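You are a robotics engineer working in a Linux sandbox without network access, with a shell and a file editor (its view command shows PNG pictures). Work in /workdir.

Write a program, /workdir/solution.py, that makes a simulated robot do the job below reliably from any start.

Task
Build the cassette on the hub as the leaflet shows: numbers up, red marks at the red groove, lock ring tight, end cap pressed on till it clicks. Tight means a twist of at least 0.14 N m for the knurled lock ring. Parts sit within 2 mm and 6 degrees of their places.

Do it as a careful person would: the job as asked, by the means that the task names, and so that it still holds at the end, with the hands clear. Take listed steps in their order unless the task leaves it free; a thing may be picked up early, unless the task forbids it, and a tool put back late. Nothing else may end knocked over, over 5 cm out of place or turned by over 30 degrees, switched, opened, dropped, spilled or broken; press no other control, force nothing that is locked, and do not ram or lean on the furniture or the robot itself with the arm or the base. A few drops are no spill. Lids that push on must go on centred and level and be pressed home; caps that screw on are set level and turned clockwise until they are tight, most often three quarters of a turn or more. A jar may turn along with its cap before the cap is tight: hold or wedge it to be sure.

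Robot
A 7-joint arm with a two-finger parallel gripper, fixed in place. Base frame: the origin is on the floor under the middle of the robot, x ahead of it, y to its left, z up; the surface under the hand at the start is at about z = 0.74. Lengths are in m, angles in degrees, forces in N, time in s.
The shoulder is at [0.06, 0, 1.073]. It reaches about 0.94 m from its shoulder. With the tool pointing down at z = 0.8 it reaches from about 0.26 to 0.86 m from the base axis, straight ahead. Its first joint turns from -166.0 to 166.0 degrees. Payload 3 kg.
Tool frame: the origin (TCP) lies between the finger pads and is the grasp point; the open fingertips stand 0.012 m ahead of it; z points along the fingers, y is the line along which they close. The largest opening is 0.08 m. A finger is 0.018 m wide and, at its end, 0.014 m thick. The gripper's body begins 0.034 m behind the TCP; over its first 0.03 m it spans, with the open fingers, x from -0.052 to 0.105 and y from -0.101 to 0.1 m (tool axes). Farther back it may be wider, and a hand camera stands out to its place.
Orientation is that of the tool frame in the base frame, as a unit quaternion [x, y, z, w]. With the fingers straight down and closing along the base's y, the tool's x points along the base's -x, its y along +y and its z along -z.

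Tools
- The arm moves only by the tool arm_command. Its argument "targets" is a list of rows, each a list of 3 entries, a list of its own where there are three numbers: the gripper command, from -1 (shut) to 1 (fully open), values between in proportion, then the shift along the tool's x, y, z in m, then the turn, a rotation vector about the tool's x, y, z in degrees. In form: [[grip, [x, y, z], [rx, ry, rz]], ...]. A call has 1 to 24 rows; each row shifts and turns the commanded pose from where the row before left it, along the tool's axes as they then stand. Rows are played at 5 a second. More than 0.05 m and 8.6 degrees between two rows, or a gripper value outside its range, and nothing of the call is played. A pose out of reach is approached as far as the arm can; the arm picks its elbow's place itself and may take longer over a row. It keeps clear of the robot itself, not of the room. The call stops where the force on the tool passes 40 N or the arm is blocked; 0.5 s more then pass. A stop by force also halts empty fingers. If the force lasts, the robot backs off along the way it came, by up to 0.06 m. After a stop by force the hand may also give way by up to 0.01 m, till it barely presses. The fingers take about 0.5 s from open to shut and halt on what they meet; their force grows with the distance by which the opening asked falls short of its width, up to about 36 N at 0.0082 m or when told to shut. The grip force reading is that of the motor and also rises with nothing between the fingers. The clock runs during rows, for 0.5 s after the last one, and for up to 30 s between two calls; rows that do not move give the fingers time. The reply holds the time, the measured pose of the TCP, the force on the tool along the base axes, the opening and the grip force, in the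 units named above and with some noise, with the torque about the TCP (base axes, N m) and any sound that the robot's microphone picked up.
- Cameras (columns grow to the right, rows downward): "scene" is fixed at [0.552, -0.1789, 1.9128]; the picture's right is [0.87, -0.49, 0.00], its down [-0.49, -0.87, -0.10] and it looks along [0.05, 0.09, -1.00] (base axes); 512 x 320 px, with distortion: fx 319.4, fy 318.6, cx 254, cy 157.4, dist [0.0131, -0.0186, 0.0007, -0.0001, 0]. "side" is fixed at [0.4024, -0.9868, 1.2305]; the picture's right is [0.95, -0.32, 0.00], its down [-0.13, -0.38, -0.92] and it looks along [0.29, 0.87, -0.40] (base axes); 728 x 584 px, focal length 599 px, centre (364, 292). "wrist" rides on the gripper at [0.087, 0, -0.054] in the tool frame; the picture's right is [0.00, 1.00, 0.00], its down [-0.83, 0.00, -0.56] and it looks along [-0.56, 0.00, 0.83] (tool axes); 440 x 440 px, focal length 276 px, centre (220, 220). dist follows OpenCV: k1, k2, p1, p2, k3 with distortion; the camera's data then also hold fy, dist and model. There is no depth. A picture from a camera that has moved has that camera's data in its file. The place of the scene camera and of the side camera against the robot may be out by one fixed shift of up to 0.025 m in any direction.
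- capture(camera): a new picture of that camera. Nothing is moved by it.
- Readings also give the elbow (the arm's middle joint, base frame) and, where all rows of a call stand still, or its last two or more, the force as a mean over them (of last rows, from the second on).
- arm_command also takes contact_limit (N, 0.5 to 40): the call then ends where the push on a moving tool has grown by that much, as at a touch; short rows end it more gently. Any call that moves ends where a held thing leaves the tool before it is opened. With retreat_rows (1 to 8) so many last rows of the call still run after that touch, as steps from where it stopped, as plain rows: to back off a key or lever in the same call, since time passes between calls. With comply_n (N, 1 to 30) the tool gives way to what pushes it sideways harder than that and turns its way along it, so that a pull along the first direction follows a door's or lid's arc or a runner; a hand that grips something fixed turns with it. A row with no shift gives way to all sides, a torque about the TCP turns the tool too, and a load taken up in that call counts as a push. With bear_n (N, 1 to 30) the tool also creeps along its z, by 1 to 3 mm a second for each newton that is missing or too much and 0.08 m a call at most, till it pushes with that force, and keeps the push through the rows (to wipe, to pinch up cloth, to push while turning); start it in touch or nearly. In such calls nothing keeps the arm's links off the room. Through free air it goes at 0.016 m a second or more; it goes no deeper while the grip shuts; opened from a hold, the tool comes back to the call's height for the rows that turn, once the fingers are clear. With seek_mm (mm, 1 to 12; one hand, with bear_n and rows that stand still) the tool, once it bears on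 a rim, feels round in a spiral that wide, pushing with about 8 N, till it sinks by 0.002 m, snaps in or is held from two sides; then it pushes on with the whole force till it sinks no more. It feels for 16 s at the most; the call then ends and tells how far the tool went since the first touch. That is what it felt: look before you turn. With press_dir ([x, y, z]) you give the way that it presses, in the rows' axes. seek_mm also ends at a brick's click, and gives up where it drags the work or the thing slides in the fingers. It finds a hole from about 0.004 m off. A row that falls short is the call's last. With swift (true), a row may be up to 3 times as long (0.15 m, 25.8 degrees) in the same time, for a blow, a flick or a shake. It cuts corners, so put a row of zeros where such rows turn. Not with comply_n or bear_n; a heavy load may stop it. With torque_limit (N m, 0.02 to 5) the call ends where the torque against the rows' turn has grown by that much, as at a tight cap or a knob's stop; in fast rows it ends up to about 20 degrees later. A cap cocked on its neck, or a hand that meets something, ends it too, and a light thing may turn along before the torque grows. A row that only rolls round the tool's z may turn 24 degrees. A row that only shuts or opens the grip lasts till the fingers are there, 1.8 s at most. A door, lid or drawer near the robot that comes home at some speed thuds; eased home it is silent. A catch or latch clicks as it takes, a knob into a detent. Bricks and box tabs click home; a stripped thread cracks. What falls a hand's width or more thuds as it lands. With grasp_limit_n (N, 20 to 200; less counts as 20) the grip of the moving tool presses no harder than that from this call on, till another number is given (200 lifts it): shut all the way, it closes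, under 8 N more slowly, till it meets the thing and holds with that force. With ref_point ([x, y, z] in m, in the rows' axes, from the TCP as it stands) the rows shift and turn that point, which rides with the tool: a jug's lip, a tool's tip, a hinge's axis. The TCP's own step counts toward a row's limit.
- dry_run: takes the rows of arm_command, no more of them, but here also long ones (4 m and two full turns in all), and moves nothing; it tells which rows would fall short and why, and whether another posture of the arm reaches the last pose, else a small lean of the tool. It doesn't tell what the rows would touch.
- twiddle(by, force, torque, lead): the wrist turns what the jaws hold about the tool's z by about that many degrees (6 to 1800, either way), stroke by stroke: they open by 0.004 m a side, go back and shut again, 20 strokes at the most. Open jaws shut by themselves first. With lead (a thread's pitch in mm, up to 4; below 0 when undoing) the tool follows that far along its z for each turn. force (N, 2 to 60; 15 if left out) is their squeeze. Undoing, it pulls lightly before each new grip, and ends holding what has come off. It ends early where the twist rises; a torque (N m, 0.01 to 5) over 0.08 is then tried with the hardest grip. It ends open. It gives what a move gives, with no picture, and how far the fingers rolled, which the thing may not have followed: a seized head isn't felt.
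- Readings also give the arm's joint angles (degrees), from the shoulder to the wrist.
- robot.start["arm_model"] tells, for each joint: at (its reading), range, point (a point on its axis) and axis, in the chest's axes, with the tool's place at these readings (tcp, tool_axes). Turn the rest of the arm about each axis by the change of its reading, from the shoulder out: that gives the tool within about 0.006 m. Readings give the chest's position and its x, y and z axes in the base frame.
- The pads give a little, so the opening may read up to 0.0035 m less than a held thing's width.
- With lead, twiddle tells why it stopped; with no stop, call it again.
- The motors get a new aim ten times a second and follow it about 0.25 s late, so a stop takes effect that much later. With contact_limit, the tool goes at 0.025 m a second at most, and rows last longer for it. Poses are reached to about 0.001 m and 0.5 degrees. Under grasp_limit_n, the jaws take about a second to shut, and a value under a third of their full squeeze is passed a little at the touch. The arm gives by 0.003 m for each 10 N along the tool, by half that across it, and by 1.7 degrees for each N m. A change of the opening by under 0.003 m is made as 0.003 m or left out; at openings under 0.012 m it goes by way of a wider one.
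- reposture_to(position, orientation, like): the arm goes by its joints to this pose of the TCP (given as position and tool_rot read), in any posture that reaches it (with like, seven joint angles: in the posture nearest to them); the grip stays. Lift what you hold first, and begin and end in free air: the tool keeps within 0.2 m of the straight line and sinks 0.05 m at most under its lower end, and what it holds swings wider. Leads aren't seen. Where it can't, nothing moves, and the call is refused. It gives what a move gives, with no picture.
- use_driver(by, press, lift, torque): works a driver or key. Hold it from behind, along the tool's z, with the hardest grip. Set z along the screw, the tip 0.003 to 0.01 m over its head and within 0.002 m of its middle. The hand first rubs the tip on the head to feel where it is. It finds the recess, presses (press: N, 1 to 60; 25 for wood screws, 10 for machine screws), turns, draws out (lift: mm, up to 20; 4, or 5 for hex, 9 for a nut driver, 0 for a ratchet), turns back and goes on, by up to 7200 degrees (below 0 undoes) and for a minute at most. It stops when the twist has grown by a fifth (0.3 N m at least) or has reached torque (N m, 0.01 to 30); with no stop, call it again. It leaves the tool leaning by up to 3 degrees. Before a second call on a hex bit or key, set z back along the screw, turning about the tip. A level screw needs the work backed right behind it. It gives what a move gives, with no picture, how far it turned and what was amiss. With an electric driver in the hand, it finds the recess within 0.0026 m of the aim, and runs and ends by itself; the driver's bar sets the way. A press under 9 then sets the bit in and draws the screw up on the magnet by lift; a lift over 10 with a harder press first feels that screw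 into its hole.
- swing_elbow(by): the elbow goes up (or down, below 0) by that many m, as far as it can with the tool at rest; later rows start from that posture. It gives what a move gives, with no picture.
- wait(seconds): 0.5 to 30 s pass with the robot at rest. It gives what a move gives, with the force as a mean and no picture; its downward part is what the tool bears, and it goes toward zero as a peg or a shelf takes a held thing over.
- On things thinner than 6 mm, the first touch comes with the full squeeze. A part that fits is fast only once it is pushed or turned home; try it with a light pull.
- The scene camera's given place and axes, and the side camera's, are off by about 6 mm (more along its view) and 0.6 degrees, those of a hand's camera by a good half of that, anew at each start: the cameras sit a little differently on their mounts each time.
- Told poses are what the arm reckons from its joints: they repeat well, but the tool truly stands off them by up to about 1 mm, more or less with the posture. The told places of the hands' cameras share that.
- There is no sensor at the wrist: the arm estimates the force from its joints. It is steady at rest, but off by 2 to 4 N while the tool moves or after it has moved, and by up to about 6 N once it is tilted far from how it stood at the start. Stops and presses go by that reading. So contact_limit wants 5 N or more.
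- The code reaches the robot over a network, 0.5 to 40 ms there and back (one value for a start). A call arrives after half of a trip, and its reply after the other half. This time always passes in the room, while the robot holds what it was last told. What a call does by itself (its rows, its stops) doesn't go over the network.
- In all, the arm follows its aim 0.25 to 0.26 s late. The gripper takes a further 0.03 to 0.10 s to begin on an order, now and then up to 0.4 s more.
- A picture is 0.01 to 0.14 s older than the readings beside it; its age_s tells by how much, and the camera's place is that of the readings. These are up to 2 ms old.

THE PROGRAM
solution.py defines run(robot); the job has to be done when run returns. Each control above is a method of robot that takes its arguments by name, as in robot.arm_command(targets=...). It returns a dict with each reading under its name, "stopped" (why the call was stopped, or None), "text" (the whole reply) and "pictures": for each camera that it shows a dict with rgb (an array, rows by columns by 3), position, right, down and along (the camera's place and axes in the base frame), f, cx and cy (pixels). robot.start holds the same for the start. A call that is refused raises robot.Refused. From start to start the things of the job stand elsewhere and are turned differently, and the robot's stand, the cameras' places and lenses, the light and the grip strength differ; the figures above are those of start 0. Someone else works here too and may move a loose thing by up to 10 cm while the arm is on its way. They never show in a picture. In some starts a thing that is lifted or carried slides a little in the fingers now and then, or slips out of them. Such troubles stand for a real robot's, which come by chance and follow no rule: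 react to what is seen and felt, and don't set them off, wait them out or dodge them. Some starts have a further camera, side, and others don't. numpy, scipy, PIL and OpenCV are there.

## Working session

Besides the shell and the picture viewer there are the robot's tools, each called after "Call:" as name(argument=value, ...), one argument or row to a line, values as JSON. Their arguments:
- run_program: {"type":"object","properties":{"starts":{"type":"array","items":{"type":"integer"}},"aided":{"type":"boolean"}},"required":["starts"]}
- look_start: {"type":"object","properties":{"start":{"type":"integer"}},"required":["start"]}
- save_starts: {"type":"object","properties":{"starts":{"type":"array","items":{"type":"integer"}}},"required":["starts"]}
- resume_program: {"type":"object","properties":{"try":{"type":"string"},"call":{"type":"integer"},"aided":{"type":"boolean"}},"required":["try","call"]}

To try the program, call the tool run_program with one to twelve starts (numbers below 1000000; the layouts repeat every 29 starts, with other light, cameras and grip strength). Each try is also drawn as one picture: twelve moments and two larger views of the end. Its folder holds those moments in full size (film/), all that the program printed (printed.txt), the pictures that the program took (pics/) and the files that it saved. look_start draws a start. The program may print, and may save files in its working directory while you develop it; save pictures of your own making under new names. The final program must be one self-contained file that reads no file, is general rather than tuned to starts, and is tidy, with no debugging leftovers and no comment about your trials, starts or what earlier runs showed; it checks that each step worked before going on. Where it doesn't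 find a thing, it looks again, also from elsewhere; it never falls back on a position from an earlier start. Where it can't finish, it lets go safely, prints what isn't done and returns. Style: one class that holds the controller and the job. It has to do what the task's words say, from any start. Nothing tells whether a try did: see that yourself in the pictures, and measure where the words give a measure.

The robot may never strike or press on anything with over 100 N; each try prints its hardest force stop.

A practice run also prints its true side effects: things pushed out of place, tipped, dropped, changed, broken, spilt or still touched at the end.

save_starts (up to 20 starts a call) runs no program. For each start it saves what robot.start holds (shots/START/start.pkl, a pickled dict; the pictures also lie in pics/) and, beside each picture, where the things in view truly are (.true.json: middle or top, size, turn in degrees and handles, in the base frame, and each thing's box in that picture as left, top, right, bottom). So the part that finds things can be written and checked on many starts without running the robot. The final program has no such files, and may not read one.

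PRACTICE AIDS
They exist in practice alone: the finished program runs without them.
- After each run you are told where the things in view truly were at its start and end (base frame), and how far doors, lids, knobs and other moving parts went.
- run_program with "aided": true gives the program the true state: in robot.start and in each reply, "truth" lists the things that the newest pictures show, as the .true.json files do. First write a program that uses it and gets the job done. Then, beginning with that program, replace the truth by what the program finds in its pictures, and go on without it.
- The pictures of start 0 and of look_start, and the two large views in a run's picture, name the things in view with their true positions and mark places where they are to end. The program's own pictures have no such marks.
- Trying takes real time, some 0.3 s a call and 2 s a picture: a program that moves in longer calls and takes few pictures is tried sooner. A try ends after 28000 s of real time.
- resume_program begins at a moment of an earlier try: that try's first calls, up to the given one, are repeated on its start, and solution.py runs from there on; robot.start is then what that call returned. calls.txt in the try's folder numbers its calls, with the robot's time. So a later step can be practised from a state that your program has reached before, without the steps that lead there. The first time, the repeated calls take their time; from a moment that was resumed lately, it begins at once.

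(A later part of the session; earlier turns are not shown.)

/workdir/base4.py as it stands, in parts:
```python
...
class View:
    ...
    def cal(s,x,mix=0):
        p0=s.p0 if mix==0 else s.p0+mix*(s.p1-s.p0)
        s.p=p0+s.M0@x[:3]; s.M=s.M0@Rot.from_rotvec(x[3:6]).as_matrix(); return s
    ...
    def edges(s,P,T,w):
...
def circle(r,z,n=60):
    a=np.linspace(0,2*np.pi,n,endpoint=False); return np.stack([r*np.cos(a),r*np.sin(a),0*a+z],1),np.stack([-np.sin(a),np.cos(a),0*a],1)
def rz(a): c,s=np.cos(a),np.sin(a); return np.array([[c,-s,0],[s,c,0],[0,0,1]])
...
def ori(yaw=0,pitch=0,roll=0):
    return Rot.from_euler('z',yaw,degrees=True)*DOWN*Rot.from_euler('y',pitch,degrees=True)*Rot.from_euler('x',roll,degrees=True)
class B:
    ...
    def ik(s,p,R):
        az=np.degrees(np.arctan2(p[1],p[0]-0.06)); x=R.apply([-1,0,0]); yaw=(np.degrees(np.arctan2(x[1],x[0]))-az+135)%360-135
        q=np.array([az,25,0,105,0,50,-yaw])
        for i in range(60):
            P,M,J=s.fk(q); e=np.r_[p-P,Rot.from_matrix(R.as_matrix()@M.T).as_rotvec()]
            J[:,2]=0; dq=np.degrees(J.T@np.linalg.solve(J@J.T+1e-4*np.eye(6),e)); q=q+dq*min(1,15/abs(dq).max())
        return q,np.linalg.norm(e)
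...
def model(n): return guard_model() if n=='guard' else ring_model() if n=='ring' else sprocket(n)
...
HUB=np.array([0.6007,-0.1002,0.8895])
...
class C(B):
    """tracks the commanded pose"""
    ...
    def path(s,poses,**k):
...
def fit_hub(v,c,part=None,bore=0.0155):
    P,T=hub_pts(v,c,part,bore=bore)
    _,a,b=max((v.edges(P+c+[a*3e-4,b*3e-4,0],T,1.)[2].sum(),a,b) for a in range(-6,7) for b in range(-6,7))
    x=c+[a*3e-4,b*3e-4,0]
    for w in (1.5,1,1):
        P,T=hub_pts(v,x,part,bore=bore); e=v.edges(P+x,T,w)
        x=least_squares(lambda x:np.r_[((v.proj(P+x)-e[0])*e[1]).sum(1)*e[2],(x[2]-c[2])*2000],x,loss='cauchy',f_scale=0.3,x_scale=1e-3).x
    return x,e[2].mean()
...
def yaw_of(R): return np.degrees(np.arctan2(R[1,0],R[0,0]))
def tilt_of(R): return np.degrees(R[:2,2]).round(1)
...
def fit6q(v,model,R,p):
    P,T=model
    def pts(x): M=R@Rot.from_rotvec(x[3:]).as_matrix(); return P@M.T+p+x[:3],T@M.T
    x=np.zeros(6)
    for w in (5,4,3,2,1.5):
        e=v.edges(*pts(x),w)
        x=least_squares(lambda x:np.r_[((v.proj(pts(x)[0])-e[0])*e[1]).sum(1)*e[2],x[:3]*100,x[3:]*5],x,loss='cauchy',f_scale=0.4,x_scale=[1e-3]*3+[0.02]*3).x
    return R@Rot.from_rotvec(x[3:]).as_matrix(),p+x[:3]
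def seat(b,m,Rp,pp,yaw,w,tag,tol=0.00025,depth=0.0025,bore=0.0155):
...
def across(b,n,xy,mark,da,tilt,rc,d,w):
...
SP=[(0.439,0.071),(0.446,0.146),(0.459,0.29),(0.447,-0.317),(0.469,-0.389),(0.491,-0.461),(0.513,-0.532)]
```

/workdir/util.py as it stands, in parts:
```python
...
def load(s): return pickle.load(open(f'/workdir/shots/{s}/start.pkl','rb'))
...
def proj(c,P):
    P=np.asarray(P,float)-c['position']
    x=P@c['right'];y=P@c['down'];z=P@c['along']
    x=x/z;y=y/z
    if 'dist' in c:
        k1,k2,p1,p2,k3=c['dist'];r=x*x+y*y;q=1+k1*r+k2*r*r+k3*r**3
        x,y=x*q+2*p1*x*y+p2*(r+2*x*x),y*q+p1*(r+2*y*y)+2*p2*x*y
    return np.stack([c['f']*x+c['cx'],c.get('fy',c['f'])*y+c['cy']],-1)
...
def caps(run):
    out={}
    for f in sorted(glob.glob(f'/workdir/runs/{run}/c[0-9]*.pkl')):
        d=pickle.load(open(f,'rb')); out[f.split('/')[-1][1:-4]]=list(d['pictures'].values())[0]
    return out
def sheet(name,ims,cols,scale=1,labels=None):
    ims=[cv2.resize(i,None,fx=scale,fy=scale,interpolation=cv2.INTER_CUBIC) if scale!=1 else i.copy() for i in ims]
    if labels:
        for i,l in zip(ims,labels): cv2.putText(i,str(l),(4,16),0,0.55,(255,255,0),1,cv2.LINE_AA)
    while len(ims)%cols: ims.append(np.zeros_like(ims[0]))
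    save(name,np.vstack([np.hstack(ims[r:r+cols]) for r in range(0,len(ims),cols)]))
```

```bash
cd /workdir && python -c "
from util import *
s=load(0); import pprint; pprint.pprint(s['arm_model']); print(s.keys()); print(s['text'])
for i in range(1,4): s=load(i); print(s['chest position'],s['chest axes'],s['position'],s['joint angles'])
"; cat runs/012_start0/calls.txt; cat runs/008_start0/calls.txt | cut -c1-200 | head -30
```

```text
{'at': [27.92, -13.07, 0.92, 120.07, 0.19, 72.97, 28.8],
 'axis': [[0.0, 0.0, 1.0],
          [-0.4682, 0.8836, 0.0],
          [-0.1998, -0.1059, 0.9741],
          [-0.4819, 0.8762, -0.0036],
          [0.8384, 0.4599, -0.2925],
          [-0.4811, 0.8767, -0.0004],
          [0.0006, -0.0002, -1.0]],
 'point': [[0.06, 0.0, 0.0],
           [0.06, 0.0, 0.0],
           [-0.0031, -0.0335, 0.3078],
           [0.0673, 0.0053, 0.3265],
           [0.4102, 0.1938, 0.2931],
           [0.4102, 0.1938, 0.2931],
           [0.4874, 0.2361, 0.1861]],
 'range': [[-164.0, 164.0],
           [-99.0, 99.0],
           [-164.0, 164.0],
           [6.0, 174.0],
           [-164.0, 164.0],
           [-33.0, 179.0],
           [-209.0, 119.0]],
 'slides': [False, False, False, False, False, False, False],
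 'tcp': [0.4875, 0.2361, 0.0861],
 'tool_axes': [[-1.0, 0.0007, -0.0006],
               [0.0007, 1.0, -0.0002],
               [0.0006, -0.0002, -1.0]]}
dict_keys(['stopped', 'text', 'clock', 'position', 'tool_rot', 'ft_force', 'ft_torque', 'opening', 'finger_force', 'joint angles', 'elbow', 'chest position', 'chest axes', 'pictures', 'arm_model'])
clock: 0.0
position: [0.4873, 0.2361, 1.1591]
tool_rot: [0.0, 1.0, 0.0, 0.0]
ft_force: [0.0, 0.0, 0.0]
ft_torque: [0.0, 0.0, 0.0]
opening: 0.0799
finger_force: 0.1
joint angles: [27.9, -13.1, 0.9, 120.1, 0.2, 73.0, 28.8]
elbow: [0.0668, 0.005, 1.399]
chest position: [-0.0001, 0.0001, 1.073]
chest axes: [[1.0, 0.0, 0.0], [0.0, 1.0, 0.0], [0.0, 0.0, 1.0]]
[0.0, 0.0, 1.073] [[1.0, -0.0002, 0.0], [0.0002, 1.0, 0.0], [0.0, 0.0, 1.0]] [0.257, 0.4974, 1.1691] [68.1, -5.0, 0.3, 109.9, 0.0, 75.1, 68.4]
[0.0002, 0.0001, 1.073] [[1.0, 0.0, 0.0], [0.0, 1.0, 0.0], [0.0, 0.0, 1.0]] [0.2294, 0.4653, 1.1173] [69.6, -10.8, 0.4, 123.9, 0.1, 67.0, 69.8]
[-0.0, -0.0, 1.0731] [[1.0, -0.0002, 0.0], [0.0002, 1.0, 0.0], [0.0, 0.0, 1.0]] [0.5264, 0.0259, 1.163] [1.5, -16.9, 1.5, 123.3, 0.4, 73.5, 2.7]
1 1.6 s arm_command
1 1.6 s arm_command
2 4.2 s reposture_to
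3 5.3 s arm_command
4 6.7 s arm_command
5 6.7 s capture
6 7.5 s arm_command
7 8.9 s arm_command
8 8.9 s capture
9 10.3 s arm_command
10 10.3 s capture
11 11.9 s arm_command
12 14.5 s arm_command
13 14.5 s capture
14 16.8 s arm_command
15 16.8 s capture
16 18.0 s arm_command
17 18.1 s capture
18 19.0 s arm_command
19 19.1 s capture
20 20.0 s arm_command
21 20.1 s capture
22 20.1 s capture
```

```bash
cd /workdir && cat >> base4.py <<'E'
def rodr(a,t):
    K=np.array([[0,-a[2],a[1]],[a[2],0,-a[0]],[-a[1],a[0],0]]); return np.eye(3)+np.sin(t)*K+(1-np.cos(t))*K@K
def fk(s,q):
    m=s.model; R=np.eye(3); t=np.zeros(3); ax=[];pt=[]
    for a,p,q0,qi in zip(np.array(m['axis']),np.array(m['point']),m['at'],q):
        a=a/np.linalg.norm(a); ax.append(R@a); pt.append(R@p+t)
        Q=rodr(a,np.radians(qi-q0)); t=t+R@(p-Q@p); R=R@Q
    P=R@np.array(m['tcp'])+t; ax=np.array(ax)
    return P+[0,0,1.073],R@np.array(m['tool_axes']).T,np.vstack([np.cross(ax,P-np.array(pt)).T,ax.T])
B.fk=fk
E
cat > ik1.py <<'E'
from base4 import *
from util import load
class Rb: start=load(0)
b=C(Rb())
for name,c,z in (('hub',(0.55,0),0.89),('p.45',(0.51,0),0.765),('p.6',(0.66,0),0.765),('p.7',(0.76,0),0.765),('p.8',(0.86,0),0.765),('p.88',(0.94,0),0.765)):
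    print(name)
    for yaw in range(-135,226,30):
        R=ori(yaw,30); p=np.r_[c,z]+rz(np.radians(yaw))@[0.03,0,-0.0035]-R.apply([-0.009,0,0.012])
        q,e=b.ik(p,R); print('  ',yaw,q.round(),round(e,4))
E
python ik1.py
```

```text
hub
   -135 [ -3.   2.   0. 148.  69.  23.  70.] 0.0
   -105 [-10.   7.   0. 139.  48.  42.  56.] 0.0
   -75 [-11.  14.   0. 127.  32.  58.  42.] 0.0
   -45 [ -8.  20.   0. 116.  19.  70.  26.] 0.0
   -15 [ -3.  24.   0. 109.   6.  76.   9.] 0.0
   15 [  3.  24.   0. 109.  -6.  76.  -9.] 0.0
   45 [  8.  20.   0. 116. -19.  70. -26.] 0.0
   75 [ 11.  14.   0. 127. -32.  58. -42.] 0.0
   105 [ 10.   7.   0. 139. -48.  42. -56.] 0.0
   135 [  3.   2.   0. 148. -69.  23. -70.] 0.0
   165 [ -8.   3.   0. 147. -97.   3. -78.] 0.0
   195 [   8.    3.    0.  147.   97.    3. -282.] 0.0
   225 [ -3.   2.   0. 148.  69.  23.  70.] 0.0
p.45
   -135 [ -2.  20.   0. 144. 104.  22.  32.] 0.0
   -105 [ -8.  22.   0. 140.  68.  32.  34.] 0.0
   -75 [-10.  26.   0. 132.  41.  43.  29.] 0.0
   -45 [ -8.  30.   0. 123.  22.  53.  20.] 0.0
   -15 [ -3.  33.   0. 118.   7.  59.   7.] 0.0
   15 [  3.  33.   0. 118.  -7.  59.  -7.] 0.0
   45 [  8.  30.   0. 123. -22.  53. -20.] 0.0
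   75 [ 10.  26.   0. 132. -41.  43. -29.] 0.0
   105 [  8.  22.   0. 140. -68.  32. -34.] 0.0
   135 [   2.   20.    0.  144. -104.   22.  -32.] 0.0
   165 [  -2.   21.    0.  141. -150.   13.  -18.] 0.0
   195 [   2.   21.    0.  141.  150.   13. -342.] 0.0
   225 [ -2.  20.   0. 144. 104.  22.  32.] 0.0
p.6
   -135 [ -1.  34.   0. 121.  81.  22.  58.] 0.0
   -105 [ -7.  37.   0. 114.  54.  38.  52.] 0.0
   -75 [ -9.  43.   0. 101.  34.  55.  42.] 0.0
   -45 [-7. 50.  0. 86. 19. 70. 27.] 0.0
   -15 [-3. 55.  0. 76.  6. 79. 10.] 0.0
   15 [  3.  55.   0.  76.  -6.  79. -10.] 0.0
   45 [  7.  50.   0.  86. -19.  70. -27.] 0.0
   75 [  9.  43.   0. 101. -34.  55. -42.] 0.0
   105 [  7.  37.   0. 114. -54.  38. -52.] 0.0
   135 [  1.  34.   0. 121. -81.  22. -58.] 0.0
   165 [  -5.   35.    0.  118. -116.    5.  -55.] 0.0
   195 [   5.   35.    0.  118.  116.    5. -305.] 0.0
   225 [ -1.  34.   0. 121.  81.  22.  58.] 0.0
p.7
   -135 [ -2.  44.   0. 103.  63.  24.  77.] 0.0
   -105 [-7. 49.  0. 91. 45. 45. 64.] 0.0
   -75 [-8. 59.  0. 70. 30. 67. 51.] 0.0
   -45 [-7. 84.  0. 22. 18. 98. 37.] 0.004
   -15 [ -3.  87.   0.  15.   6. 107.  13.] 0.0355
   15 [  3.  87.   0.  15.  -6. 107. -13.] 0.0356
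   45 [  7.  84.   0.  22. -18.  98. -37.] 0.004
   75 [  9.  59.   0.  70. -30.  67. -51.] 0.0
   105 [  7.  49.   0.  91. -45.  45. -64.] 0.0
   135 [  2.  44.   0. 103. -63.  24. -77.] 0.0
   165 [ -5.  44.   0. 105. -78.   5. -94.] 0.0
   195 [   5.   44.    0.  105.   78.    5. -266.] 0.0
   225 [ -2.  44.   0. 103.  63.  24.  77.] 0.0
p.8
   -135 [-3. 59.  0. 77. 45. 32. 95.] 0.0
   -105 [-7. 70.  0. 53. 36. 58. 78.] 0.0
   -75 [-9. 89.  0. 15. 26. 89. 63.] 0.0478
   -45 [ -6.  88.   0.  15.  17. 101.  38.] 0.1043
   -15 [ -2.  87.   0.  15.   6. 107.  13.] 0.1335
   15 [  2.  87.   0.  15.  -6. 107. -13.] 0.1335
   45 [  6.  88.   0.  15. -17. 101. -38.] 0.1043
   75 [  9.  89.   0.  15. -26.  89. -63.] 0.0478
   105 [  7.  70.   0.  53. -36.  58. -78.] 0.0
   135 [  3.  59.   0.  77. -45.  32. -95.] 0.0
   165 [  -2.   56.    0.   86.  -39.   11. -130.] 0.0
   195 [   2.   56.    0.   86.   39.   11. -230.] 0.0
   225 [-3. 59.  0. 77. 45. 32. 95.] 0.0
p.88
   -135 [ -5.  89.   0.  21.  29.  53. 116.] 0.0051
   -105 [-8. 90.  0. 15. 30. 73. 89.] 0.0639
   -75 [-8. 88.  0. 15. 25. 89. 64.] 0.1299
   -45 [ -6.  87.   0.  15.  16. 100.  39.] 0.1841
   -15 [ -2.  86.   0.  15.   6. 106.  13.] 0.2109
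   15 [  2.  86.   0.  15.  -6. 106. -13.] 0.2109
   45 [  6.  87.   0.  15. -16. 100. -39.] 0.1841
   75 [  8.  88.   0.  15. -25.  89. -64.] 0.1299
   105 [  8.  90.   0.  15. -30.  73. -89.] 0.0639
   135 [   5.   89.    0.   21.  -29.   53. -116.] 0.0052
   165 [   1.   72.    0.   56.  -19.   24. -149.] 0.0
   195 [  -1.   72.    0.   56.   19.   24. -211.] 0.0
   225 [ -5.  89.   0.  21.  29.  53. 116.] 0.0051
```

```bash
cd /workdir && cat >> base4.py <<'E'
def ik(s,p,R):
    M0=R.as_matrix(); lo,hi=np.array(s.model['range']).T
    az=np.degrees(np.arctan2(p[1],p[0]-0.06)); yaw=np.degrees(np.arctan2(-M0[1,0],-M0[0,0]))-az
    best=(None,1e9)
    for q5,q6 in ((0,50),(0,-20),(70,25),(-70,25)):
        q=np.array([az,30,0,105,q5,q6,-yaw-q5*0.8])
        for i in range(40):
            P,M,J=s.fk(q); e=np.r_[p-P,Rot.from_matrix(M0@M.T).as_rotvec()]
            if np.linalg.norm(e)<2e-4: break
            J[:,2]=0; dq=np.degrees(J.T@np.linalg.solve(J@J.T+1e-4*np.eye(6),e)); q=q+dq*min(1,20/abs(dq).max())
        else: continue
        mid=(lo+hi)/2; q=(q-mid+180)%360-180+mid
        mar=np.minimum(q-lo,hi-q); mar[3]=min(mar[3],q[3]-25)
        if mar.min()<3: continue
        cost=(np.maximum(0,1-mar/30)**2).sum()+max(0,1-abs(q[5])/25)**2+0.2*(q[4]/90)**2
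        if cost<best[1]: best=q,cost
    return best
B.ik=ik
def choose(b,xy,mark,das,tilt,rc,d,groove=180,free=False):
    best=(1e8,)
    for da in das:
        a=mark+da; R=ori(a,tilt); p=np.r_[xy,0.766]+rz(np.radians(a))@[rc,0,-d]-R.apply([-0.009,0,0.012])
        c=b.ik(p,R)[1]
        if not free:
            a=groove+da; R=ori(a,tilt); p=HUB+rz(np.radians(a))@[rc,0,-d]-R.apply([-0.009,0,0.012]); c+=b.ik(p,R)[1]
        if c<best[0]: best=c,da
    print('choose',best); return best[1]
E
cat base4.py > solution.py; cat >> solution.py <<'E'
def run(robot):
    b=C(robot); six=range(0,360,60)
    da=choose(b,(0.693,0.269),-95,six,30,0.036,0.0035,free=True)
    m,Rp,pp=across(b,'guard',(0.693,0.269),-95,da,30,0.036,0.0035,0.019)
    seat(b,m,Rp,pp,30-da,0.019,'guard',tol=0.0007,bore=0.017)
    m,Rp,pp=across(b,'ring',(0.586,0.198),0,60,30,0.0035,0.006,0.052)
    seat(b,m,Rp,pp,-30,0.05,'shim',tol=0.0007,bore=0.017)
    da=choose(b,(0.681,-0.313),162,six,30,0.0295,0.0035)
    m,Rp,pp=across(b,32,(0.681,-0.313),162,da,30,0.0295,0.0035,0.013)
    seat(b,m,Rp,pp,180,0.013,'32')
    m,Rp,pp=across(b,'ring',SP[0],0,0,30,0.0035,0.006,0.052)
    seat(b,m,Rp,pp,0,0.05,'sp',tol=0.0007,bore=0.017)
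    da=choose(b,(0.688,0.104),225,six,30,0.0295,0.0035)
    m,Rp,pp=across(b,29,(0.688,0.104),225,da,30,0.0295,0.0035,0.013)
    seat(b,m,Rp,pp,180,0.013,'29')
E
```

```text
(no output)
```

Call:
run_program(
  starts=[0],
  aided=true,
)

```text
start 0: the program ran to its end; ended at 139 s after 164 calls; force stops 0; side effects: none; picture: runs/013_start0/film.png
truly, at the start (base frame, m): spoke guard middle [0.693, 0.269, 0.765], turned -95.0 degrees; gold shim middle [0.586, 0.198, 0.765], turned -95.0 degrees; thirty-two tooth sprocket middle [0.681, -0.313, 0.765], turned -108.0 degrees; black spacer middle [0.439, 0.071, 0.765], turned -95.0 degrees; twenty-nine tooth sprocket middle [0.688, 0.104, 0.765], turned -45.0 degrees; black spacer middle [0.446, 0.146, 0.765], turned -95.0 degrees; twenty-six tooth sprocket middle [0.741, -0.457, 0.765], turned -53.0 degrees; black spacer middle [0.447, -0.317, 0.765], turned -73.0 degrees; twenty-three tooth sprocket middle [0.542, 0.102, 0.765], turned -120.0 degrees; black spacer middle [0.469, -0.389, 0.765], turned -73.0 degrees; twenty tooth sprocket middle [0.624, -0.519, 0.765], turned -13.0 degrees; black spacer middle [0.491, -0.461, 0.765], turned -73.0 degrees; eighteen tooth sprocket middle [0.552, 0.312, 0.765], turned -65.0 degrees; black spacer middle [0.513, -0.532, 0.765], turned -73.0 degrees; sixteen tooth sprocket middle [0.538, -0.309, 0.765], turned -128.0 degrees; black spacer middle [0.459, 0.29, 0.765], turned -95.0 degrees
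truly, at the end (base frame, m): spoke guard middle [0.601, -0.099, 0.852], turned -29.0 degrees; thirty-two tooth sprocket middle [0.6, -0.1, 0.856], turned -90.0 degrees; black spacer middle [0.6, -0.101, 0.858], turned -88.0 degrees; twenty-nine tooth sprocket middle [0.601, -0.1, 0.89], turned -89.0 degrees; black spacer middle [0.446, 0.146, 0.765], turned -95.0 degrees; twenty-six tooth sprocket middle [0.741, -0.457, 0.765], turned -53.0 degrees; black spacer middle [0.447, -0.317, 0.765], turned -73.0 degrees; twenty-three tooth sprocket middle [0.542, 0.102, 0.765], turned -120.0 degrees; black spacer middle [0.469, -0.389, 0.765], turned -73.0 degrees; twenty tooth sprocket middle [0.624, -0.519, 0.765], turned -13.0 degrees; black spacer middle [0.491, -0.461, 0.765], turned -73.0 degrees; eighteen tooth sprocket middle [0.552, 0.312, 0.765], turned -65.0 degrees; black spacer middle [0.513, -0.532, 0.765], turned -73.0 degrees; sixteen tooth sprocket middle [0.538, -0.309, 0.765], turned -128.0 degrees; black spacer middle [0.459, 0.29, 0.765], turned -95.0 degrees; fourteen tooth sprocket middle [0.501, 0.211, 0.765], turned -80.0 degrees
.1 -0.1] hub [-0.2 -0.5] q 0.66 F [-0.6, -0.9, -0.4] op 0.0061
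  deep32 off [ 0.56 -0.51  2.03] yaw 179.7 tilt [4.6 1.5] hub [-0.2 -0.4] q 0.67 F [-2.0, -2.3, 5.7] op 0.0061
  sound []
   [('gold shim', [0.599, -0.101, 0.854], -119.0, 4), ('thirty-two tooth sprocket', [0.6, -0.1, 0.856], -90.0, 4)]
fit [0.4403 0.0719 0.7665] -0.1 0.83
  op 0.0412
  op 0.0412
in hand shift [-0.6  -0.94 -1.36] turn [  9.37 -14.32   0.17] 0.46
  lowsp off [ 1.   -0.23  5.65] yaw 359.9 tilt [-1.4 -6.6] hub [-0.3 -0.5] q 0.84 F [0.9, -0.3, 4.1] op 0.0412
  lowsp off [-1.    1.88  1.31] yaw 359.5 tilt [ 2.4 16.2] hub [-0.5 -0.3] q 0.86 F [3.5, 1.0, 5.8] op 0.0412
  lowsp off [-1.87 -1.03  3.22] yaw 359.9 tilt [ 0.5 -0.3] hub [-0.3 -0.4] q 0.77 F [-0.6, -0.4, 1.3] op 0.0412
  lowsp off [0.16 0.21 3.31] yaw 360.0 tilt [-0.2 -0.6] hub [-0.3 -0.2] q 0.82 F [-0.7, 0.2, 1.3] op 0.0412
  insp off [ 0.25  0.03 -1.37] yaw 359.9 tilt [0.3 0.4] hub [-0.4 -0.4] q 0.86 F [-0.4, -0.3, 2.7] op 0.0412
  deepsp off [ 0.08  0.04 -1.82] yaw 359.9 tilt [1.3 0.3] hub [-0.6 -0.2] q 0.89 F [-0.7, -1.2, 4.3] op 0.0412
  sound []
   [('thirty-two tooth sprocket', [0.6, -0.1, 0.856], -90.0, 4), ('black spacer', [0.6, -0.101, 0.858], -88.0, 4)]
choose (np.float64(0.005819197493997718), 180)
fit [0.6889 0.1034 0.7654] 224.8 0.85
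  op 0.0059
  op 0.0059
in hand shift [-0.63 -0.37  0.26] turn [-0.04  0.18  0.03] 0.7
  low29 off [ 0.33 -0.02  3.13] yaw 180.3 tilt [0.2 0.2] hub [ 0.2 -0.4] q 0.80 F [-1.1, 0.4, 1.7] op 0.0059
  low29 off [ 0.56 -0.05  3.67] yaw 180.3 tilt [0.2 0.2] hub [-0.1 -0.4] q 0.76 F [-1.2, 0.4, 1.5] op 0.0059
  low29 off [-0.73 -0.36  2.21] yaw 180.3 tilt [0.2 0.2] hub [ 0.4 -0.1] q 0.88 F [0.2, 0.1, 0.9] op 0.0059
  low29 off [-0.33  0.01  3.47] yaw 180.3 tilt [0.2 0.2] hub [-0.1 -0.1] q 0.85 F [0.1, 0.0, -0.2] op 0.0059
  low29 off [0.73 0.24 3.09] yaw 180.3 tilt [0.2 0.1] hub [-0.4 -0.2] q 0.82 F [-0.6, -0.5, 1.1] op 0.0059
  low29 off [ 0.49 -0.03  3.27] yaw 180.3 tilt [0.2 0.1] hub [-0.  -0.1] q 0.80 F [-0.5, -0.5, 1.2] op 0.0059
  low29 off [-0.39  0.47  3.  ] yaw 180.3 tilt [0.1 0.2] hub [-0.4 -0.2] q 0.86 F [-1.2, -1.0, 1.4] op 0.0059
  low29 off [-0.93 -0.46  2.63] yaw 180.3 tilt [0.1 0.2] hub [ 0.  -0.2] q 0.85 F [-1.2, -0.9, 0.6] op 0.0059
  deep29 off [ 0.67 -0.17  1.32] yaw 180.5 tilt [ 3.8 -0.2] hub [-0.  -0.5] q 0.84 F [-1.9, -1.0, 6.1] op 0.0059
  sound []
   [('black spacer', [0.6, -0.101, 0.858], -88.0, 4), ('twenty-nine tooth sprocket', [0.601, -0.1, 0.89], -89.0, 3)]
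```

```bash
cd /workdir && head -42 runs/013_start0/printed.txt | cut -c1-170; ls runs/013_start0 | tr '\n' ' '
```

```text
choose (np.float64(0.013014880207851368), 60)
fit [0.695  0.2687 0.7678] -95.3 0.89
  op 0.0106
  op 0.0106
in hand shift [-0.6  -0.18 -1.59] turn [0.07 0.18 0.6 ] 0.76
  lowguard off [0.51 0.04 2.78] yaw 329.8 tilt [ 0.  -0.1] hub [-0.5 -0.2] q 0.81 F [-1.3, -1.7, 1.5] op 0.0106
  inguard off [ 0.61  0.08 -0.37] yaw 329.8 tilt [-0.  -0.1] hub [-0.4 -0.6] q 0.85 F [-1.3, -0.6, 0.9] op 0.0106
  deepguard off [ 0.64  0.11 -2.53] yaw 329.8 tilt [-0.  -0.1] hub [-0.1 -0.4] q 0.85 F [-1.1, -0.6, 2.4] op 0.0106
  sound []
   [('spoke guard', [0.602, -0.099, 0.852], -29.0, 5)]
fit [0.587  0.1981 0.766 ] -6.4 0.92
  op 0.0418
  op 0.0418
in hand shift [ 0.19 -1.2   0.93] turn [0.81 0.96 0.  ] 0.93
  lowshim off [ 0.71 -0.2   3.05] yaw 329.9 tilt [-1.2  0.7] hub [-0.3 -0.3] q 0.82 F [-0.5, -1.3, 2.0] op 0.0418
  lowshim off [-0.29  0.38  2.7 ] yaw 330.4 tilt [0.  0.2] hub [-0.1 -0.1] q 0.82 F [-1.0, -1.7, 1.9] op 0.0418
  inshim off [ 0.38  0.52 -2.04] yaw 330.4 tilt [-0.3 -0.9] hub [-0.4 -0.4] q 0.86 F [-0.1, -2.6, 2.7] op 0.0418
  deepshim off [ 0.24  0.46 -1.65] yaw 330.4 tilt [ 0.1 -0.6] hub [-0.4 -0.4] q 0.88 F [-0.1, -2.6, 2.7] op 0.0418
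  sound []
   [('spoke guard', [0.602, -0.099, 0.852], -29.0, 5), ('gold shim', [0.6, -0.1, 0.855], -119.0, 5)]
choose (np.float64(0.039640120769955794), 240)
fit [ 0.6815 -0.3139  0.7657] 162.0 0.84
  op 0.0061
  op 0.0061
in hand shift [ 0.1   0.06 -0.06] turn [ 0.02  0.02 -0.12] 0.71
  low32 off [ 0.52 -0.68  3.83] yaw 179.8 tilt [0.2 0. ] hub [-0.1 -0.4] q 0.65 F [0.0, -0.9, 1.2] op 0.0061
  low32 off [0.17 0.67 2.57] yaw 179.9 tilt [ 0.1 -0.1] hub [-0.3 -0.3] q 0.72 F [-1.4, -1.9, 1.2] op 0.0061
  low32 off [-0.28 -0.33  3.27] yaw 179.8 tilt [ 0.1 -0.1] hub [-0.4 -0.4] q 0.70 F [-0.5, -1.3, 0.2] op 0.0061
  low32 off [-0.28 -0.29  3.17] yaw 179.8 tilt [ 0.1 -0. ] hub [-0.4 -0.4] q 0.75 F [-0.5, -1.4, 0.3] op 0.0061
  low32 off [0.18 0.54 3.19] yaw 179.8 tilt [ 0.1 -0.1] hub [-0.2 -0.3] q 0.71 F [-1.7, -1.6, 0.6] op 0.0061
  low32 off [ 0.21 -0.56  2.62] yaw 179.9 tilt [ 0.1 -0.1] hub [-0.2 -0.4] q 0.76 F [-1.3, -1.2, 0.1] op 0.0061
  low32 off [ 0.17 -0.56  2.95] yaw 179.9 tilt [ 0.1 -0.1] hub [-0.1 -0.3] q 0.76 F [-1.3, -1.1, 0.1] op 0.0061
  low32 off [-0.26  0.86  2.75] yaw 179.9 tilt [ 0.1 -0.1] hub [-0.2 -0.5] q 0.66 F [-0.6, -0.9, -0.4] op 0.0061
  deep32 off [ 0.56 -0.51  2.03] yaw 179.7 tilt [4.6 1.5] hub [-0.2 -0.4] q 0.67 F [-2.0, -2.3, 5.7] op 0.0061
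  sound []
   [('gold shim', [0.599, -0.101, 0.854], -119.0, 4), ('thirty-two tooth sprocket', [0.6, -0.1, 0.856], -90.0, 4)]
fit [0.4403 0.0719 0.7665] -0.1 0.83
  op 0.0412
  op 0.0412
in hand shift [-0.6  -0.94 -1.36] turn [  9.37 -14.32   0.17] 0.46
  lowsp off [ 1.   -0.23  5.65] yaw 359.9 tilt [-1.4 -6.6] hub [-0.3 -0.5] q 0.84 F [0.9, -0.3, 4.1] op 0.0412
  lowsp off [-1.    1.88  1.31] yaw 359.5 tilt [ 2.4 16.2] hub [-0.5 -0.3] q 0.86 F [3.5, 1.0, 5.8] op 0.0412
c000_hoverguard.pkl c001_downguard.pkl c002_closedguard.pkl c003_aboveguard.pkl c004_lowguard.pkl c005_inguard.pkl c006_deepguard.pkl c007_relguard.pkl c008_afterguard.pkl c009_afterguard.pkl c010_hoverring.pkl c011_downring.pkl c012_closedring.pkl c013_aboveshim.pkl c014_lowshim.pkl c015_lowshim.pkl c016_inshim.pkl c017_deepshim.pkl c018_relshim.pkl c019_aftershim.pkl c020_aftershim.pkl c021_hover32.pkl c022_down32.pkl c023_closed32.pkl c024_above32.pkl c025_low32.pkl c026_low32.pkl c027_low32.pkl c028_low32.pkl c029_low32.pkl c030_low32.pkl c031_low32.pkl c032_low32.pkl c033_deep32.pkl c034_rel32.pkl c035_after32.pkl c036_after32.pkl c037_hoverring.pkl c038_downring.pkl c039_closedring.pkl c040_abovesp.pkl c041_lowsp.pkl c042_lowsp.pkl c043_lowsp.pkl c044_lowsp.pkl c045_insp.pkl c046_deepsp.pkl c047_relsp.pkl c048_aftersp.pkl c049_aftersp.pkl c050_hover29.pkl c051_down29.pkl c052_closed29.pkl c053_above29.pkl c054_low29.pkl c055_low29.pkl c056_low29.pkl c057_low29.pkl c058_low29.pkl c059_low29.pkl c060_low29.pkl c061_low29.pkl c062_deep29.pkl c063_rel29.pkl c064_after29.pkl c065_after29.pkl calls.txt film film.png pics printed.txt solution.py 
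```

```bash
cd /workdir && cat > sv.py <<'E'
from util import *
c=caps('013_start0')
ims=[];lab=[]
for k in ('009_afterguard','020_aftershim','036_after32','049_aftersp','065_after29'):
    v=c[k]; u=proj(v,[0.6006,-0.1,0.87]).astype(int)
    ims.append(cv2.resize(v['rgb'][u[1]-44:u[1]+44,u[0]-55:u[0]+55],(440,352),interpolation=cv2.INTER_CUBIC)); lab.append(k)
for k in ('008_afterguard','033_deep32','035_after32','048_aftersp','062_deep29','063_rel29','064_after29'):
    ims.append(c[k]['rgb'][40:392]); lab.append(k)
sheet('sv',ims,3,1,lab)
E
python sv.py
```

```text
(no output)
```

View /workdir/tmp/sv.png

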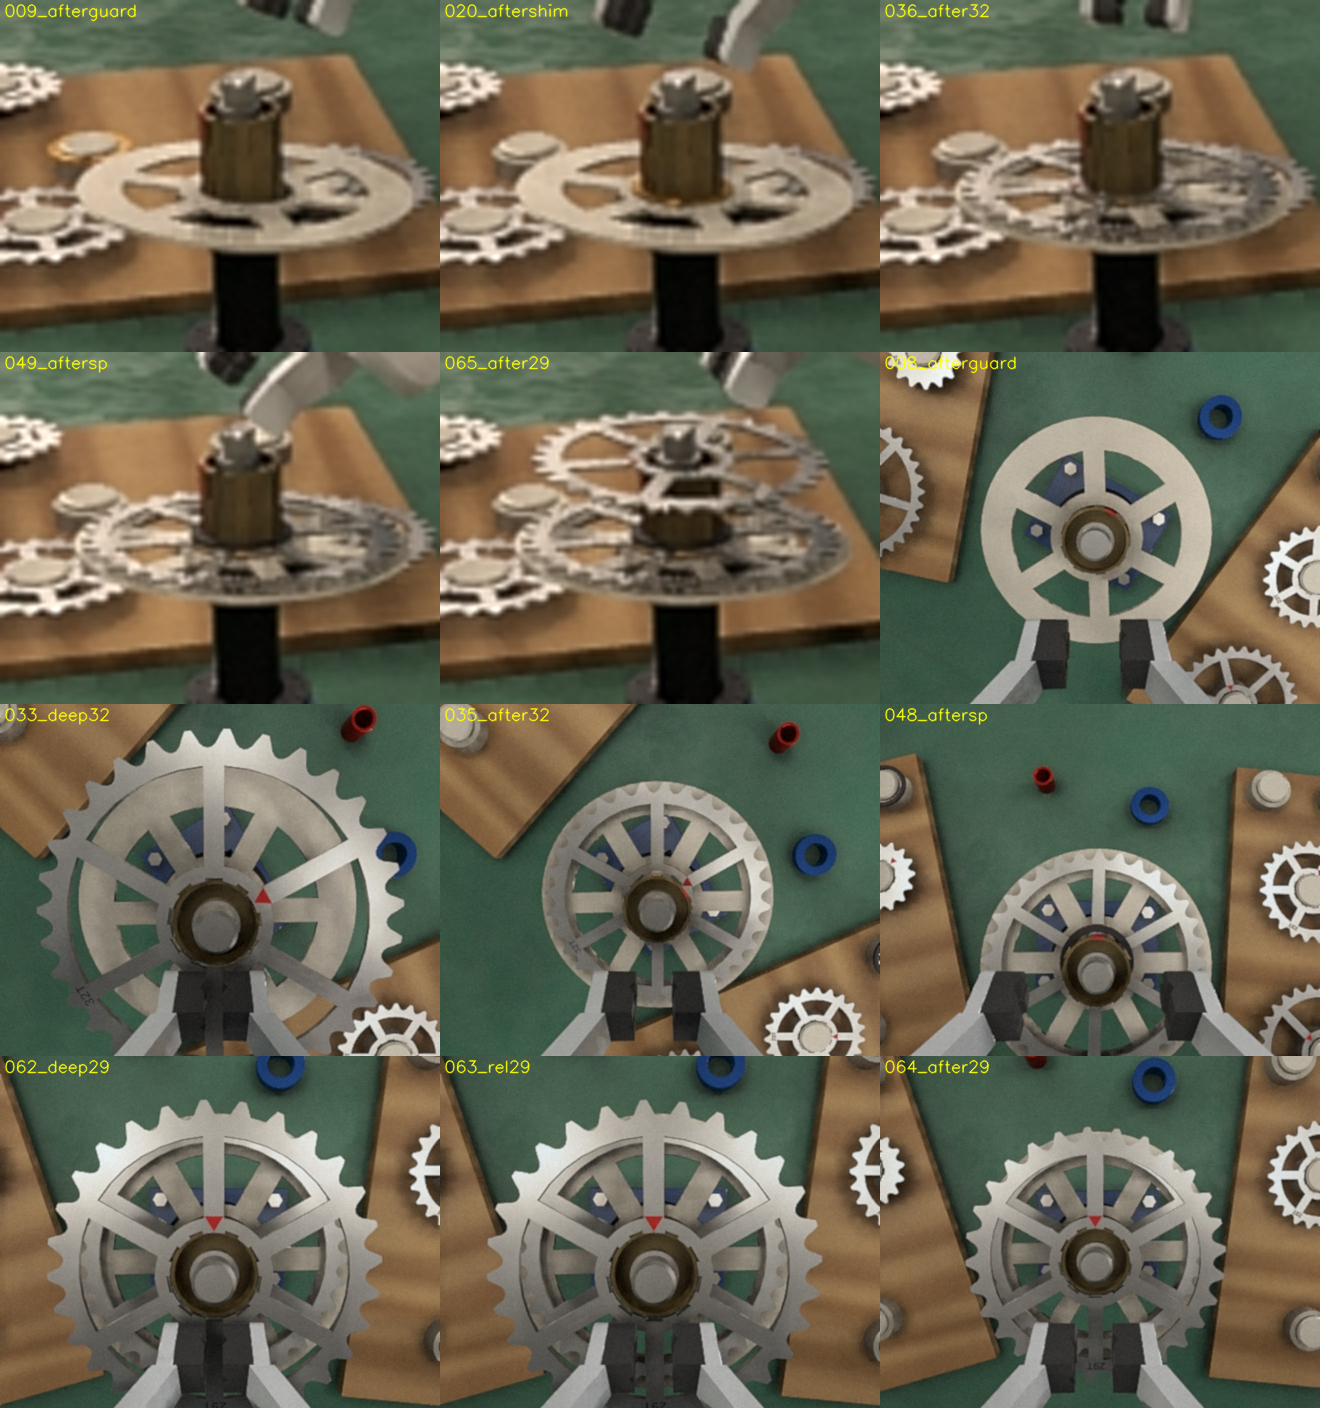

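```bash
cd /workdir && grep -n "shim" runs/006_start0/printed.txt | cut -c1-200; cat > an1.py <<'E'
from base4 import *
from util import *
c=caps('013_start0')
def V(k): return View(c[k]).cal(B.CAL)
for k,n,yaw,z in (('007_relguard','guard',-29,0.853),('008_afterguard','guard',-29,0.853),('019_aftershim','guard',-29,0.853),('035_after32',32,180,0.857),('034_rel32',32,180,0.857),('048_aftersp',32,180,0.857),('063_rel29',29,180,0.891),('064_after29',29,180,0.891)):
    v=V(k); R,p=fit6q(v,model(n),rz(np.radians(yaw)),np.r_[HUB[:2],z]); R,p=fit6q(v,model(n),R,p); h,q=fit_hub(v,HUB)
    print(k,((p-h)*1e3).round(2),tilt_of(R),round(yaw_of(R),1))
d=pickle.load(open('runs/013_start0/c008_afterguard.pkl','rb')); print([t for t in d['truth'] if 'guard' in t['name']])
d=pickle.load(open('runs/013_start0/c064_after29.pkl','rb')); print([t for t in d['truth'] if t['centre'][2]>0.8])
E
python an1.py; ls runs/003_start0 runs/004_start0 | tr '\n' ' '
```

```text
44:[('gold shim', [0.6, -0.101, 0.853], -100.0, 0, [0.852, 0.854])]
66:[('gold shim', [0.6, -0.101, 0.853], -100.0, 0, [0.852, 0.854]), ('thirty-two tooth sprocket', [0.6, -0.101, 0.89], -91.0, 4, [0.882, 0.898])]
88:[('gold shim', [0.6, -0.101, 0.853], -100.0, 0, [0.852, 0.854]), ('thirty-two tooth sprocket', [0.599, -0.101, 0.89], -92.0, 8, [0.877, 0.903]), ('black spacer', [0.6, -0.101, 0.892], -74.0, 8, [0.
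110:[('gold shim', [0.6, -0.101, 0.853], -100.0, 0, [0.852, 0.854]), ('thirty-two tooth sprocket', [0.599, -0.101, 0.89], -92.0, 6, [0.879, 0.901]), ('twenty-nine tooth sprocket', [0.6, -0.1, 0.894], 
134:[('gold shim', [0.6, -0.101, 0.853], -100.0, 0, [0.852, 0.854]), ('thirty-two tooth sprocket', [0.599, -0.101, 0.891], -91.0, 24, [0.856, 0.926]), ('twenty-nine tooth sprocket', [0.594, -0.106, 0.
159:[('gold shim', [0.6, -0.101, 0.853], -100.0, 0, [0.852, 0.854]), ('thirty-two tooth sprocket', [0.6, -0.095, 0.888], -101.0, 29, [0.85, 0.926]), ('twenty-nine tooth sprocket', [0.604, -0.094, 0.89
007_relguard [  1.94   1.31 -36.99] [4.1 2.8] -28.6
008_afterguard [  1.87   1.31 -36.71] [4.2 2.6] -28.6
019_aftershim [  1.9    1.4  -36.91] [4.3 2.8] -28.6
035_after32 [ -0.13  -0.12 -32.99] [2.8 3.4] 179.9
034_rel32 [ -0.09  -0.23 -32.9 ] [2.8 3.3] 179.9
048_aftersp [ -0.11  -0.13 -32.95] [2.6 3.4] 180.0
063_rel29 [ 0.65 -0.16  1.34] [ 3.6 -0. ] -179.4
064_after29 [ 0.68 -0.25  1.42] [ 3.5 -0.1] -179.4
[{'name': 'spoke guard', 'centre': [0.602, -0.099, 0.852], 'size': [0.141, 0.141, 0.002], 'yaw': -29.0, 'tilt': 5, 'foot_top_z': [0.842, 0.862]}]
[{'name': 'spoke guard', 'centre': [0.601, -0.099, 0.852], 'size': [0.141, 0.141, 0.002], 'yaw': -29.0, 'tilt': 5, 'foot_top_z': [0.844, 0.86]}, {'name': 'gold shim', 'centre': [0.599, -0.101, 0.854], 'size': [0.042, 0.043, 0.002], 'yaw': -119.0, 'tilt': 4, 'foot_top_z': [0.852, 0.857]}, {'name': 'thirty-two tooth sprocket', 'centre': [0.6, -0.1, 0.856], 'size': [0.134, 0.134, 0.002], 'yaw': -90.0, 'tilt': 4, 'foot_top_z': [0.848, 0.864]}, {'name': 'black spacer', 'centre': [0.6, -0.101, 0.858], 'size': [0.042, 0.043, 0.002], 'yaw': -88.0, 'tilt': 4, 'foot_top_z': [0.855, 0.862]}, {'name': 'twenty-nine tooth sprocket', 'centre': [0.601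, -0.1, 0.89], 'size': [0.121, 0.121, 0.002], 'yaw': -89.0, 'tilt': 3, 'foot_top_z': [0.885, 0.895]}]
runs/003_start0: c000_over.pkl c001_leaf.pkl c002_leaf.pkl c003_leaf.pkl c004_leaf.pkl c005_hub.pkl c006_hub.pkl c007_hub.pkl c008_hub.pkl c009_hub.pkl c010_32.pkl c011_26.pkl c012_20.pkl c013_12.pkl c014_16.pkl c015_sp.pkl c016_guard.pkl c017_29.pkl c018_shim.pkl c019_23.pkl c020_14.pkl c021_18.pkl c022_ring.pkl c023_cap.pkl calls.txt film film.png pics printed.txt solution.py  runs/004_start0: c000_hubyaw.pkl c001_hubyaw.pkl c002_hubyaw.pkl c003_hubyaw.pkl c004_hubyaw.pkl c005_hubyaw.pkl c006_hubyaw.pkl c007_hubyaw.pkl c008_hubhi.pkl c009_hubhi.pkl c010_hubhi.pkl c011_hubpitch.pkl c012_hubpitch.pkl c013_hubpitch.pkl c014_hubpitch.pkl c015_hubroll.pkl c016_hubroll.pkl c017_open.pkl c018_fingers.pkl c019_fingers.pkl c020_fingers.pkl c021_20.pkl c022_26.pkl c023_16.pkl c024_16.pkl c025_16.pkl c026_16.pkl c027_cap.pkl c028_ring.pkl calls.txt film film.png pics printed.txt solution.py 
```

```bash
cd /workdir && cat > sv.py <<'E'
from util import *
c=caps('003_start0'); d=caps('004_start0'); e=caps('013_start0')
ims=[];lab=[]
def crop(v,P,h=75):
    u=proj(v,P).astype(int); im=cv2.copyMakeBorder(v['rgb'],h,h,h,h,0)[u[1]:u[1]+2*h,u[0]:u[0]+2*h]
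    im=(255*(im/255.)**0.6).astype(np.uint8)
    return cv2.resize(im,(450,450),interpolation=cv2.INTER_CUBIC)
for k in ('005_hub','006_hub','007_hub','008_hub','009_hub'): ims.append(crop(c[k],[0.6006,-0.1,0.868],90)); lab.append(k)
for k in ('011_hubpitch','014_hubpitch'): ims.append(crop(d[k],[0.6006,-0.1,0.868],90)); lab.append(k)
for k in ('006_deepguard','062_deep29'): ims.append(crop(e[k],[0.6006,-0.1,0.889],80)); lab.append(k)
sheet('sv',ims,3,1,lab)
E
python sv.py
```

```text
(no output)
```

View /workdir/tmp/sv.png

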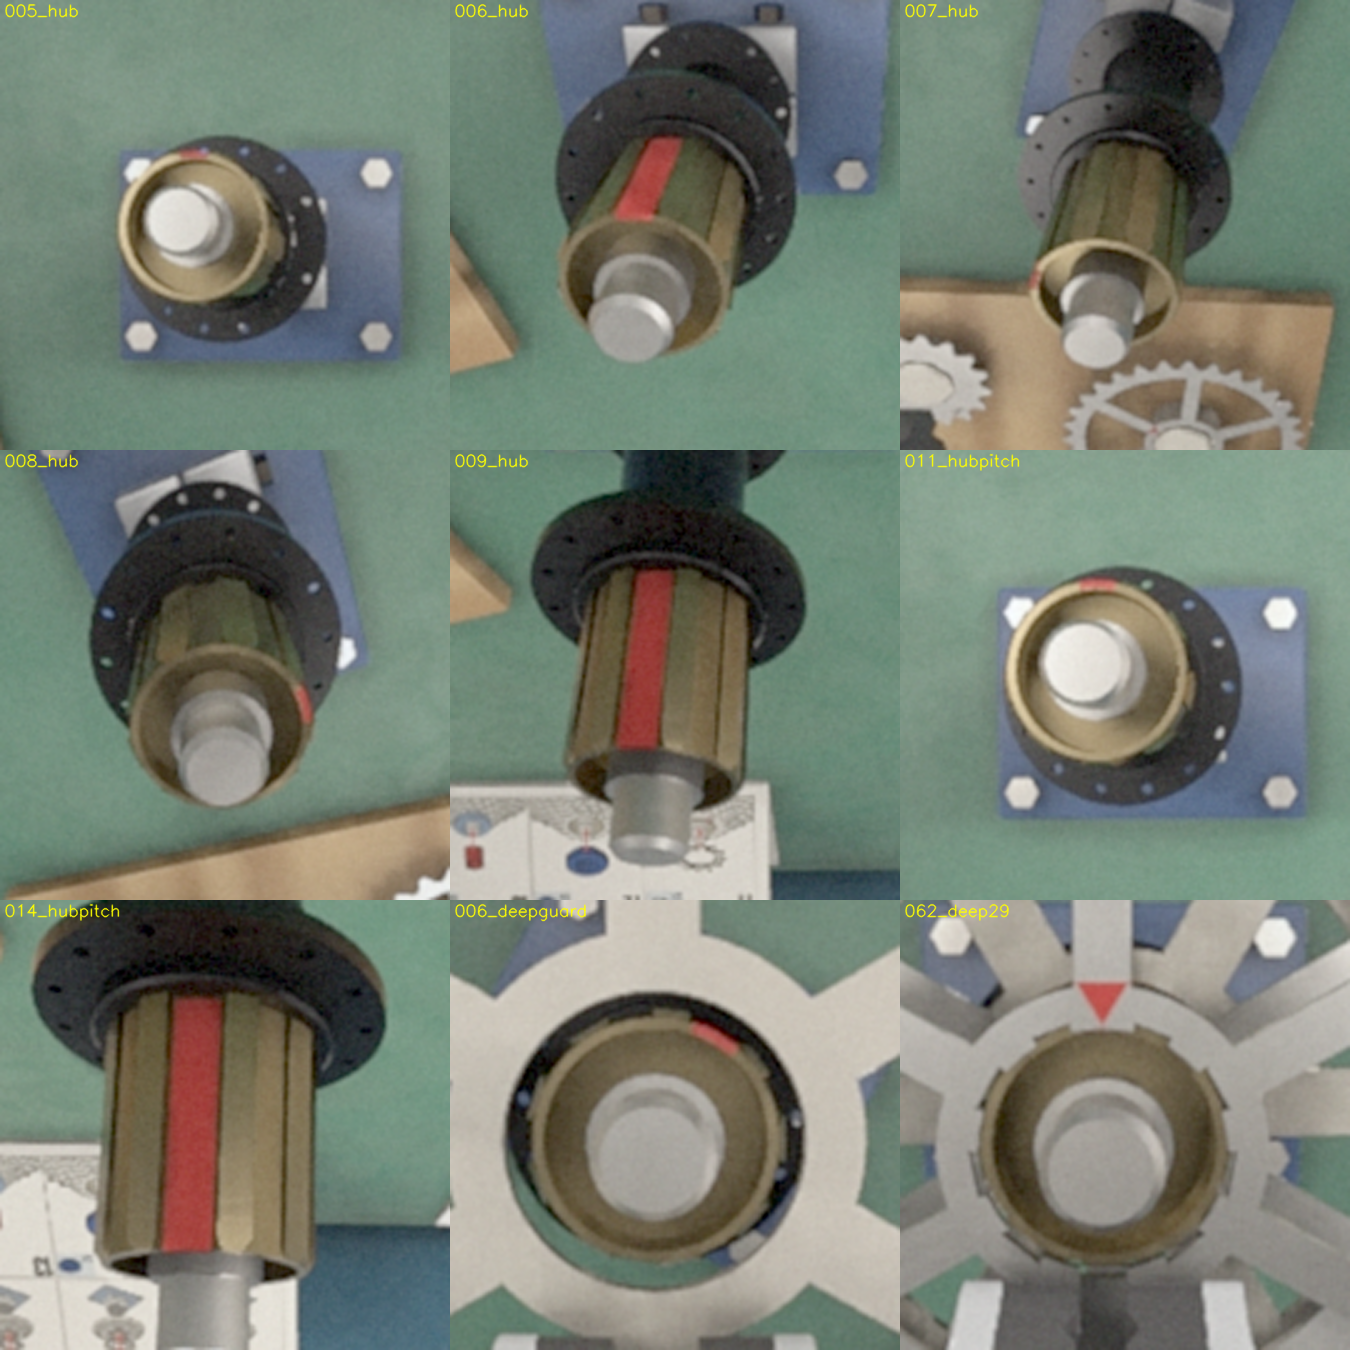

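```bash
cd /workdir && python -c "
import json
d=json.load(open('shots/0/pics/000_side.true.json')) if __import__('os').path.exists('shots/0/pics/000_side.true.json') else None
print(d.keys() if d else None); print({k:v for k,v in d.items() if k!='things'}); print(d['things'][:2])
"; ls shots/0 shots/0/pics runs/013_start0/film; cat > an2.py <<'E'
from base4 import *
from util import *
d=caps('004_start0'); c=caps('003_start0'); e=caps('013_start0')
vs=[View(x).cal(B.CAL) for x in (d['014_hubpitch'],d['013_hubpitch'],c['009_hub'],c['006_hub'])]
ims=[]
for v in vs:
    h,_=fit_hub(v,HUB); u=v.proj(h+[0,0,-0.036]).astype(int); S=6
    im=(255*(v.rgb/255.)**0.45).astype(np.uint8); im=cv2.resize(im[u[1]-50:u[1]+30,u[0]-75:u[0]+75],None,fx=S,fy=S,interpolation=cv2.INTER_CUBIC)
    for r,z,col in ((0.020,-0.0375,(255,0,0)),(0.020,-0.0405,(0,255,0)),(0.029,-0.0405,(0,255,255))):
        for q in (v.proj(circle(r,z,40)[0]+h)-[u[0]-75,u[1]-50]+0.5)*S-0.5: cv2.circle(im,tuple(q.round().astype(int)),1,col,-1)
    ims.append(im)
sheet('sv',ims,2)
v=View(e['006_deepguard']).cal(B.CAL); R,p=fit6q(v,model('guard'),rz(np.radians(-30)),HUB+[0.0003,0,-0.0025])
for r in np.arange(19,21.1,0.2):
    P,T=circle(r*1e-3,0); E=v.edges(P@R.T+p,T@R.T,1); print(round(r,1),E[2].mean().round(2),np.median(((E[0]-v.proj(P@R.T+p))*E[1]).sum(1)).round(2))
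E
python an2.py
```

```text
dict_keys(['time_s', 'things'])
{'time_s': 0.0}
[{'name': 'spoke guard', 'centre': [0.693, 0.269, 0.765], 'size': [0.141, 0.141, 0.002], 'yaw': -95.0, 'tilt': 0, 'foot_top_z': [0.764, 0.766], 'box': [281, 239, 342, 260]}, {'name': 'gold shim', 'centre': [0.586, 0.198, 0.765], 'size': [0.042, 0.043, 0.002], 'yaw': -95.0, 'tilt': 0, 'foot_top_z': [0.764, 0.766], 'box': [261, 261, 282, 269]}]
runs/013_start0/film:
00_0s.png
01_12s.png
02_23s.png
03_40s.png
04_50s.png
05_62s.png
06_73s.png
07_85s.png
08_97s.png
09_115s.png
10_129s.png
11_139s.png

shots/0:
pics
start.pkl

shots/0/pics:
000_scene.json
000_scene.png
000_scene.true.json
000_side.json
000_side.png
000_side.true.json
000_wrist.json
000_wrist.png
000_wrist.true.json
19.0 0.32 0.0
19.2 0.3 0.0
19.4 0.29 0.0
19.6 0.48 0.0
19.8 0.74 -0.57
20.0 1.0 -0.32
20.2 1.0 0.22
20.4 0.93 0.46
20.6 0.5 0.21
20.8 0.23 0.0
21.0 0.0 0.0
```

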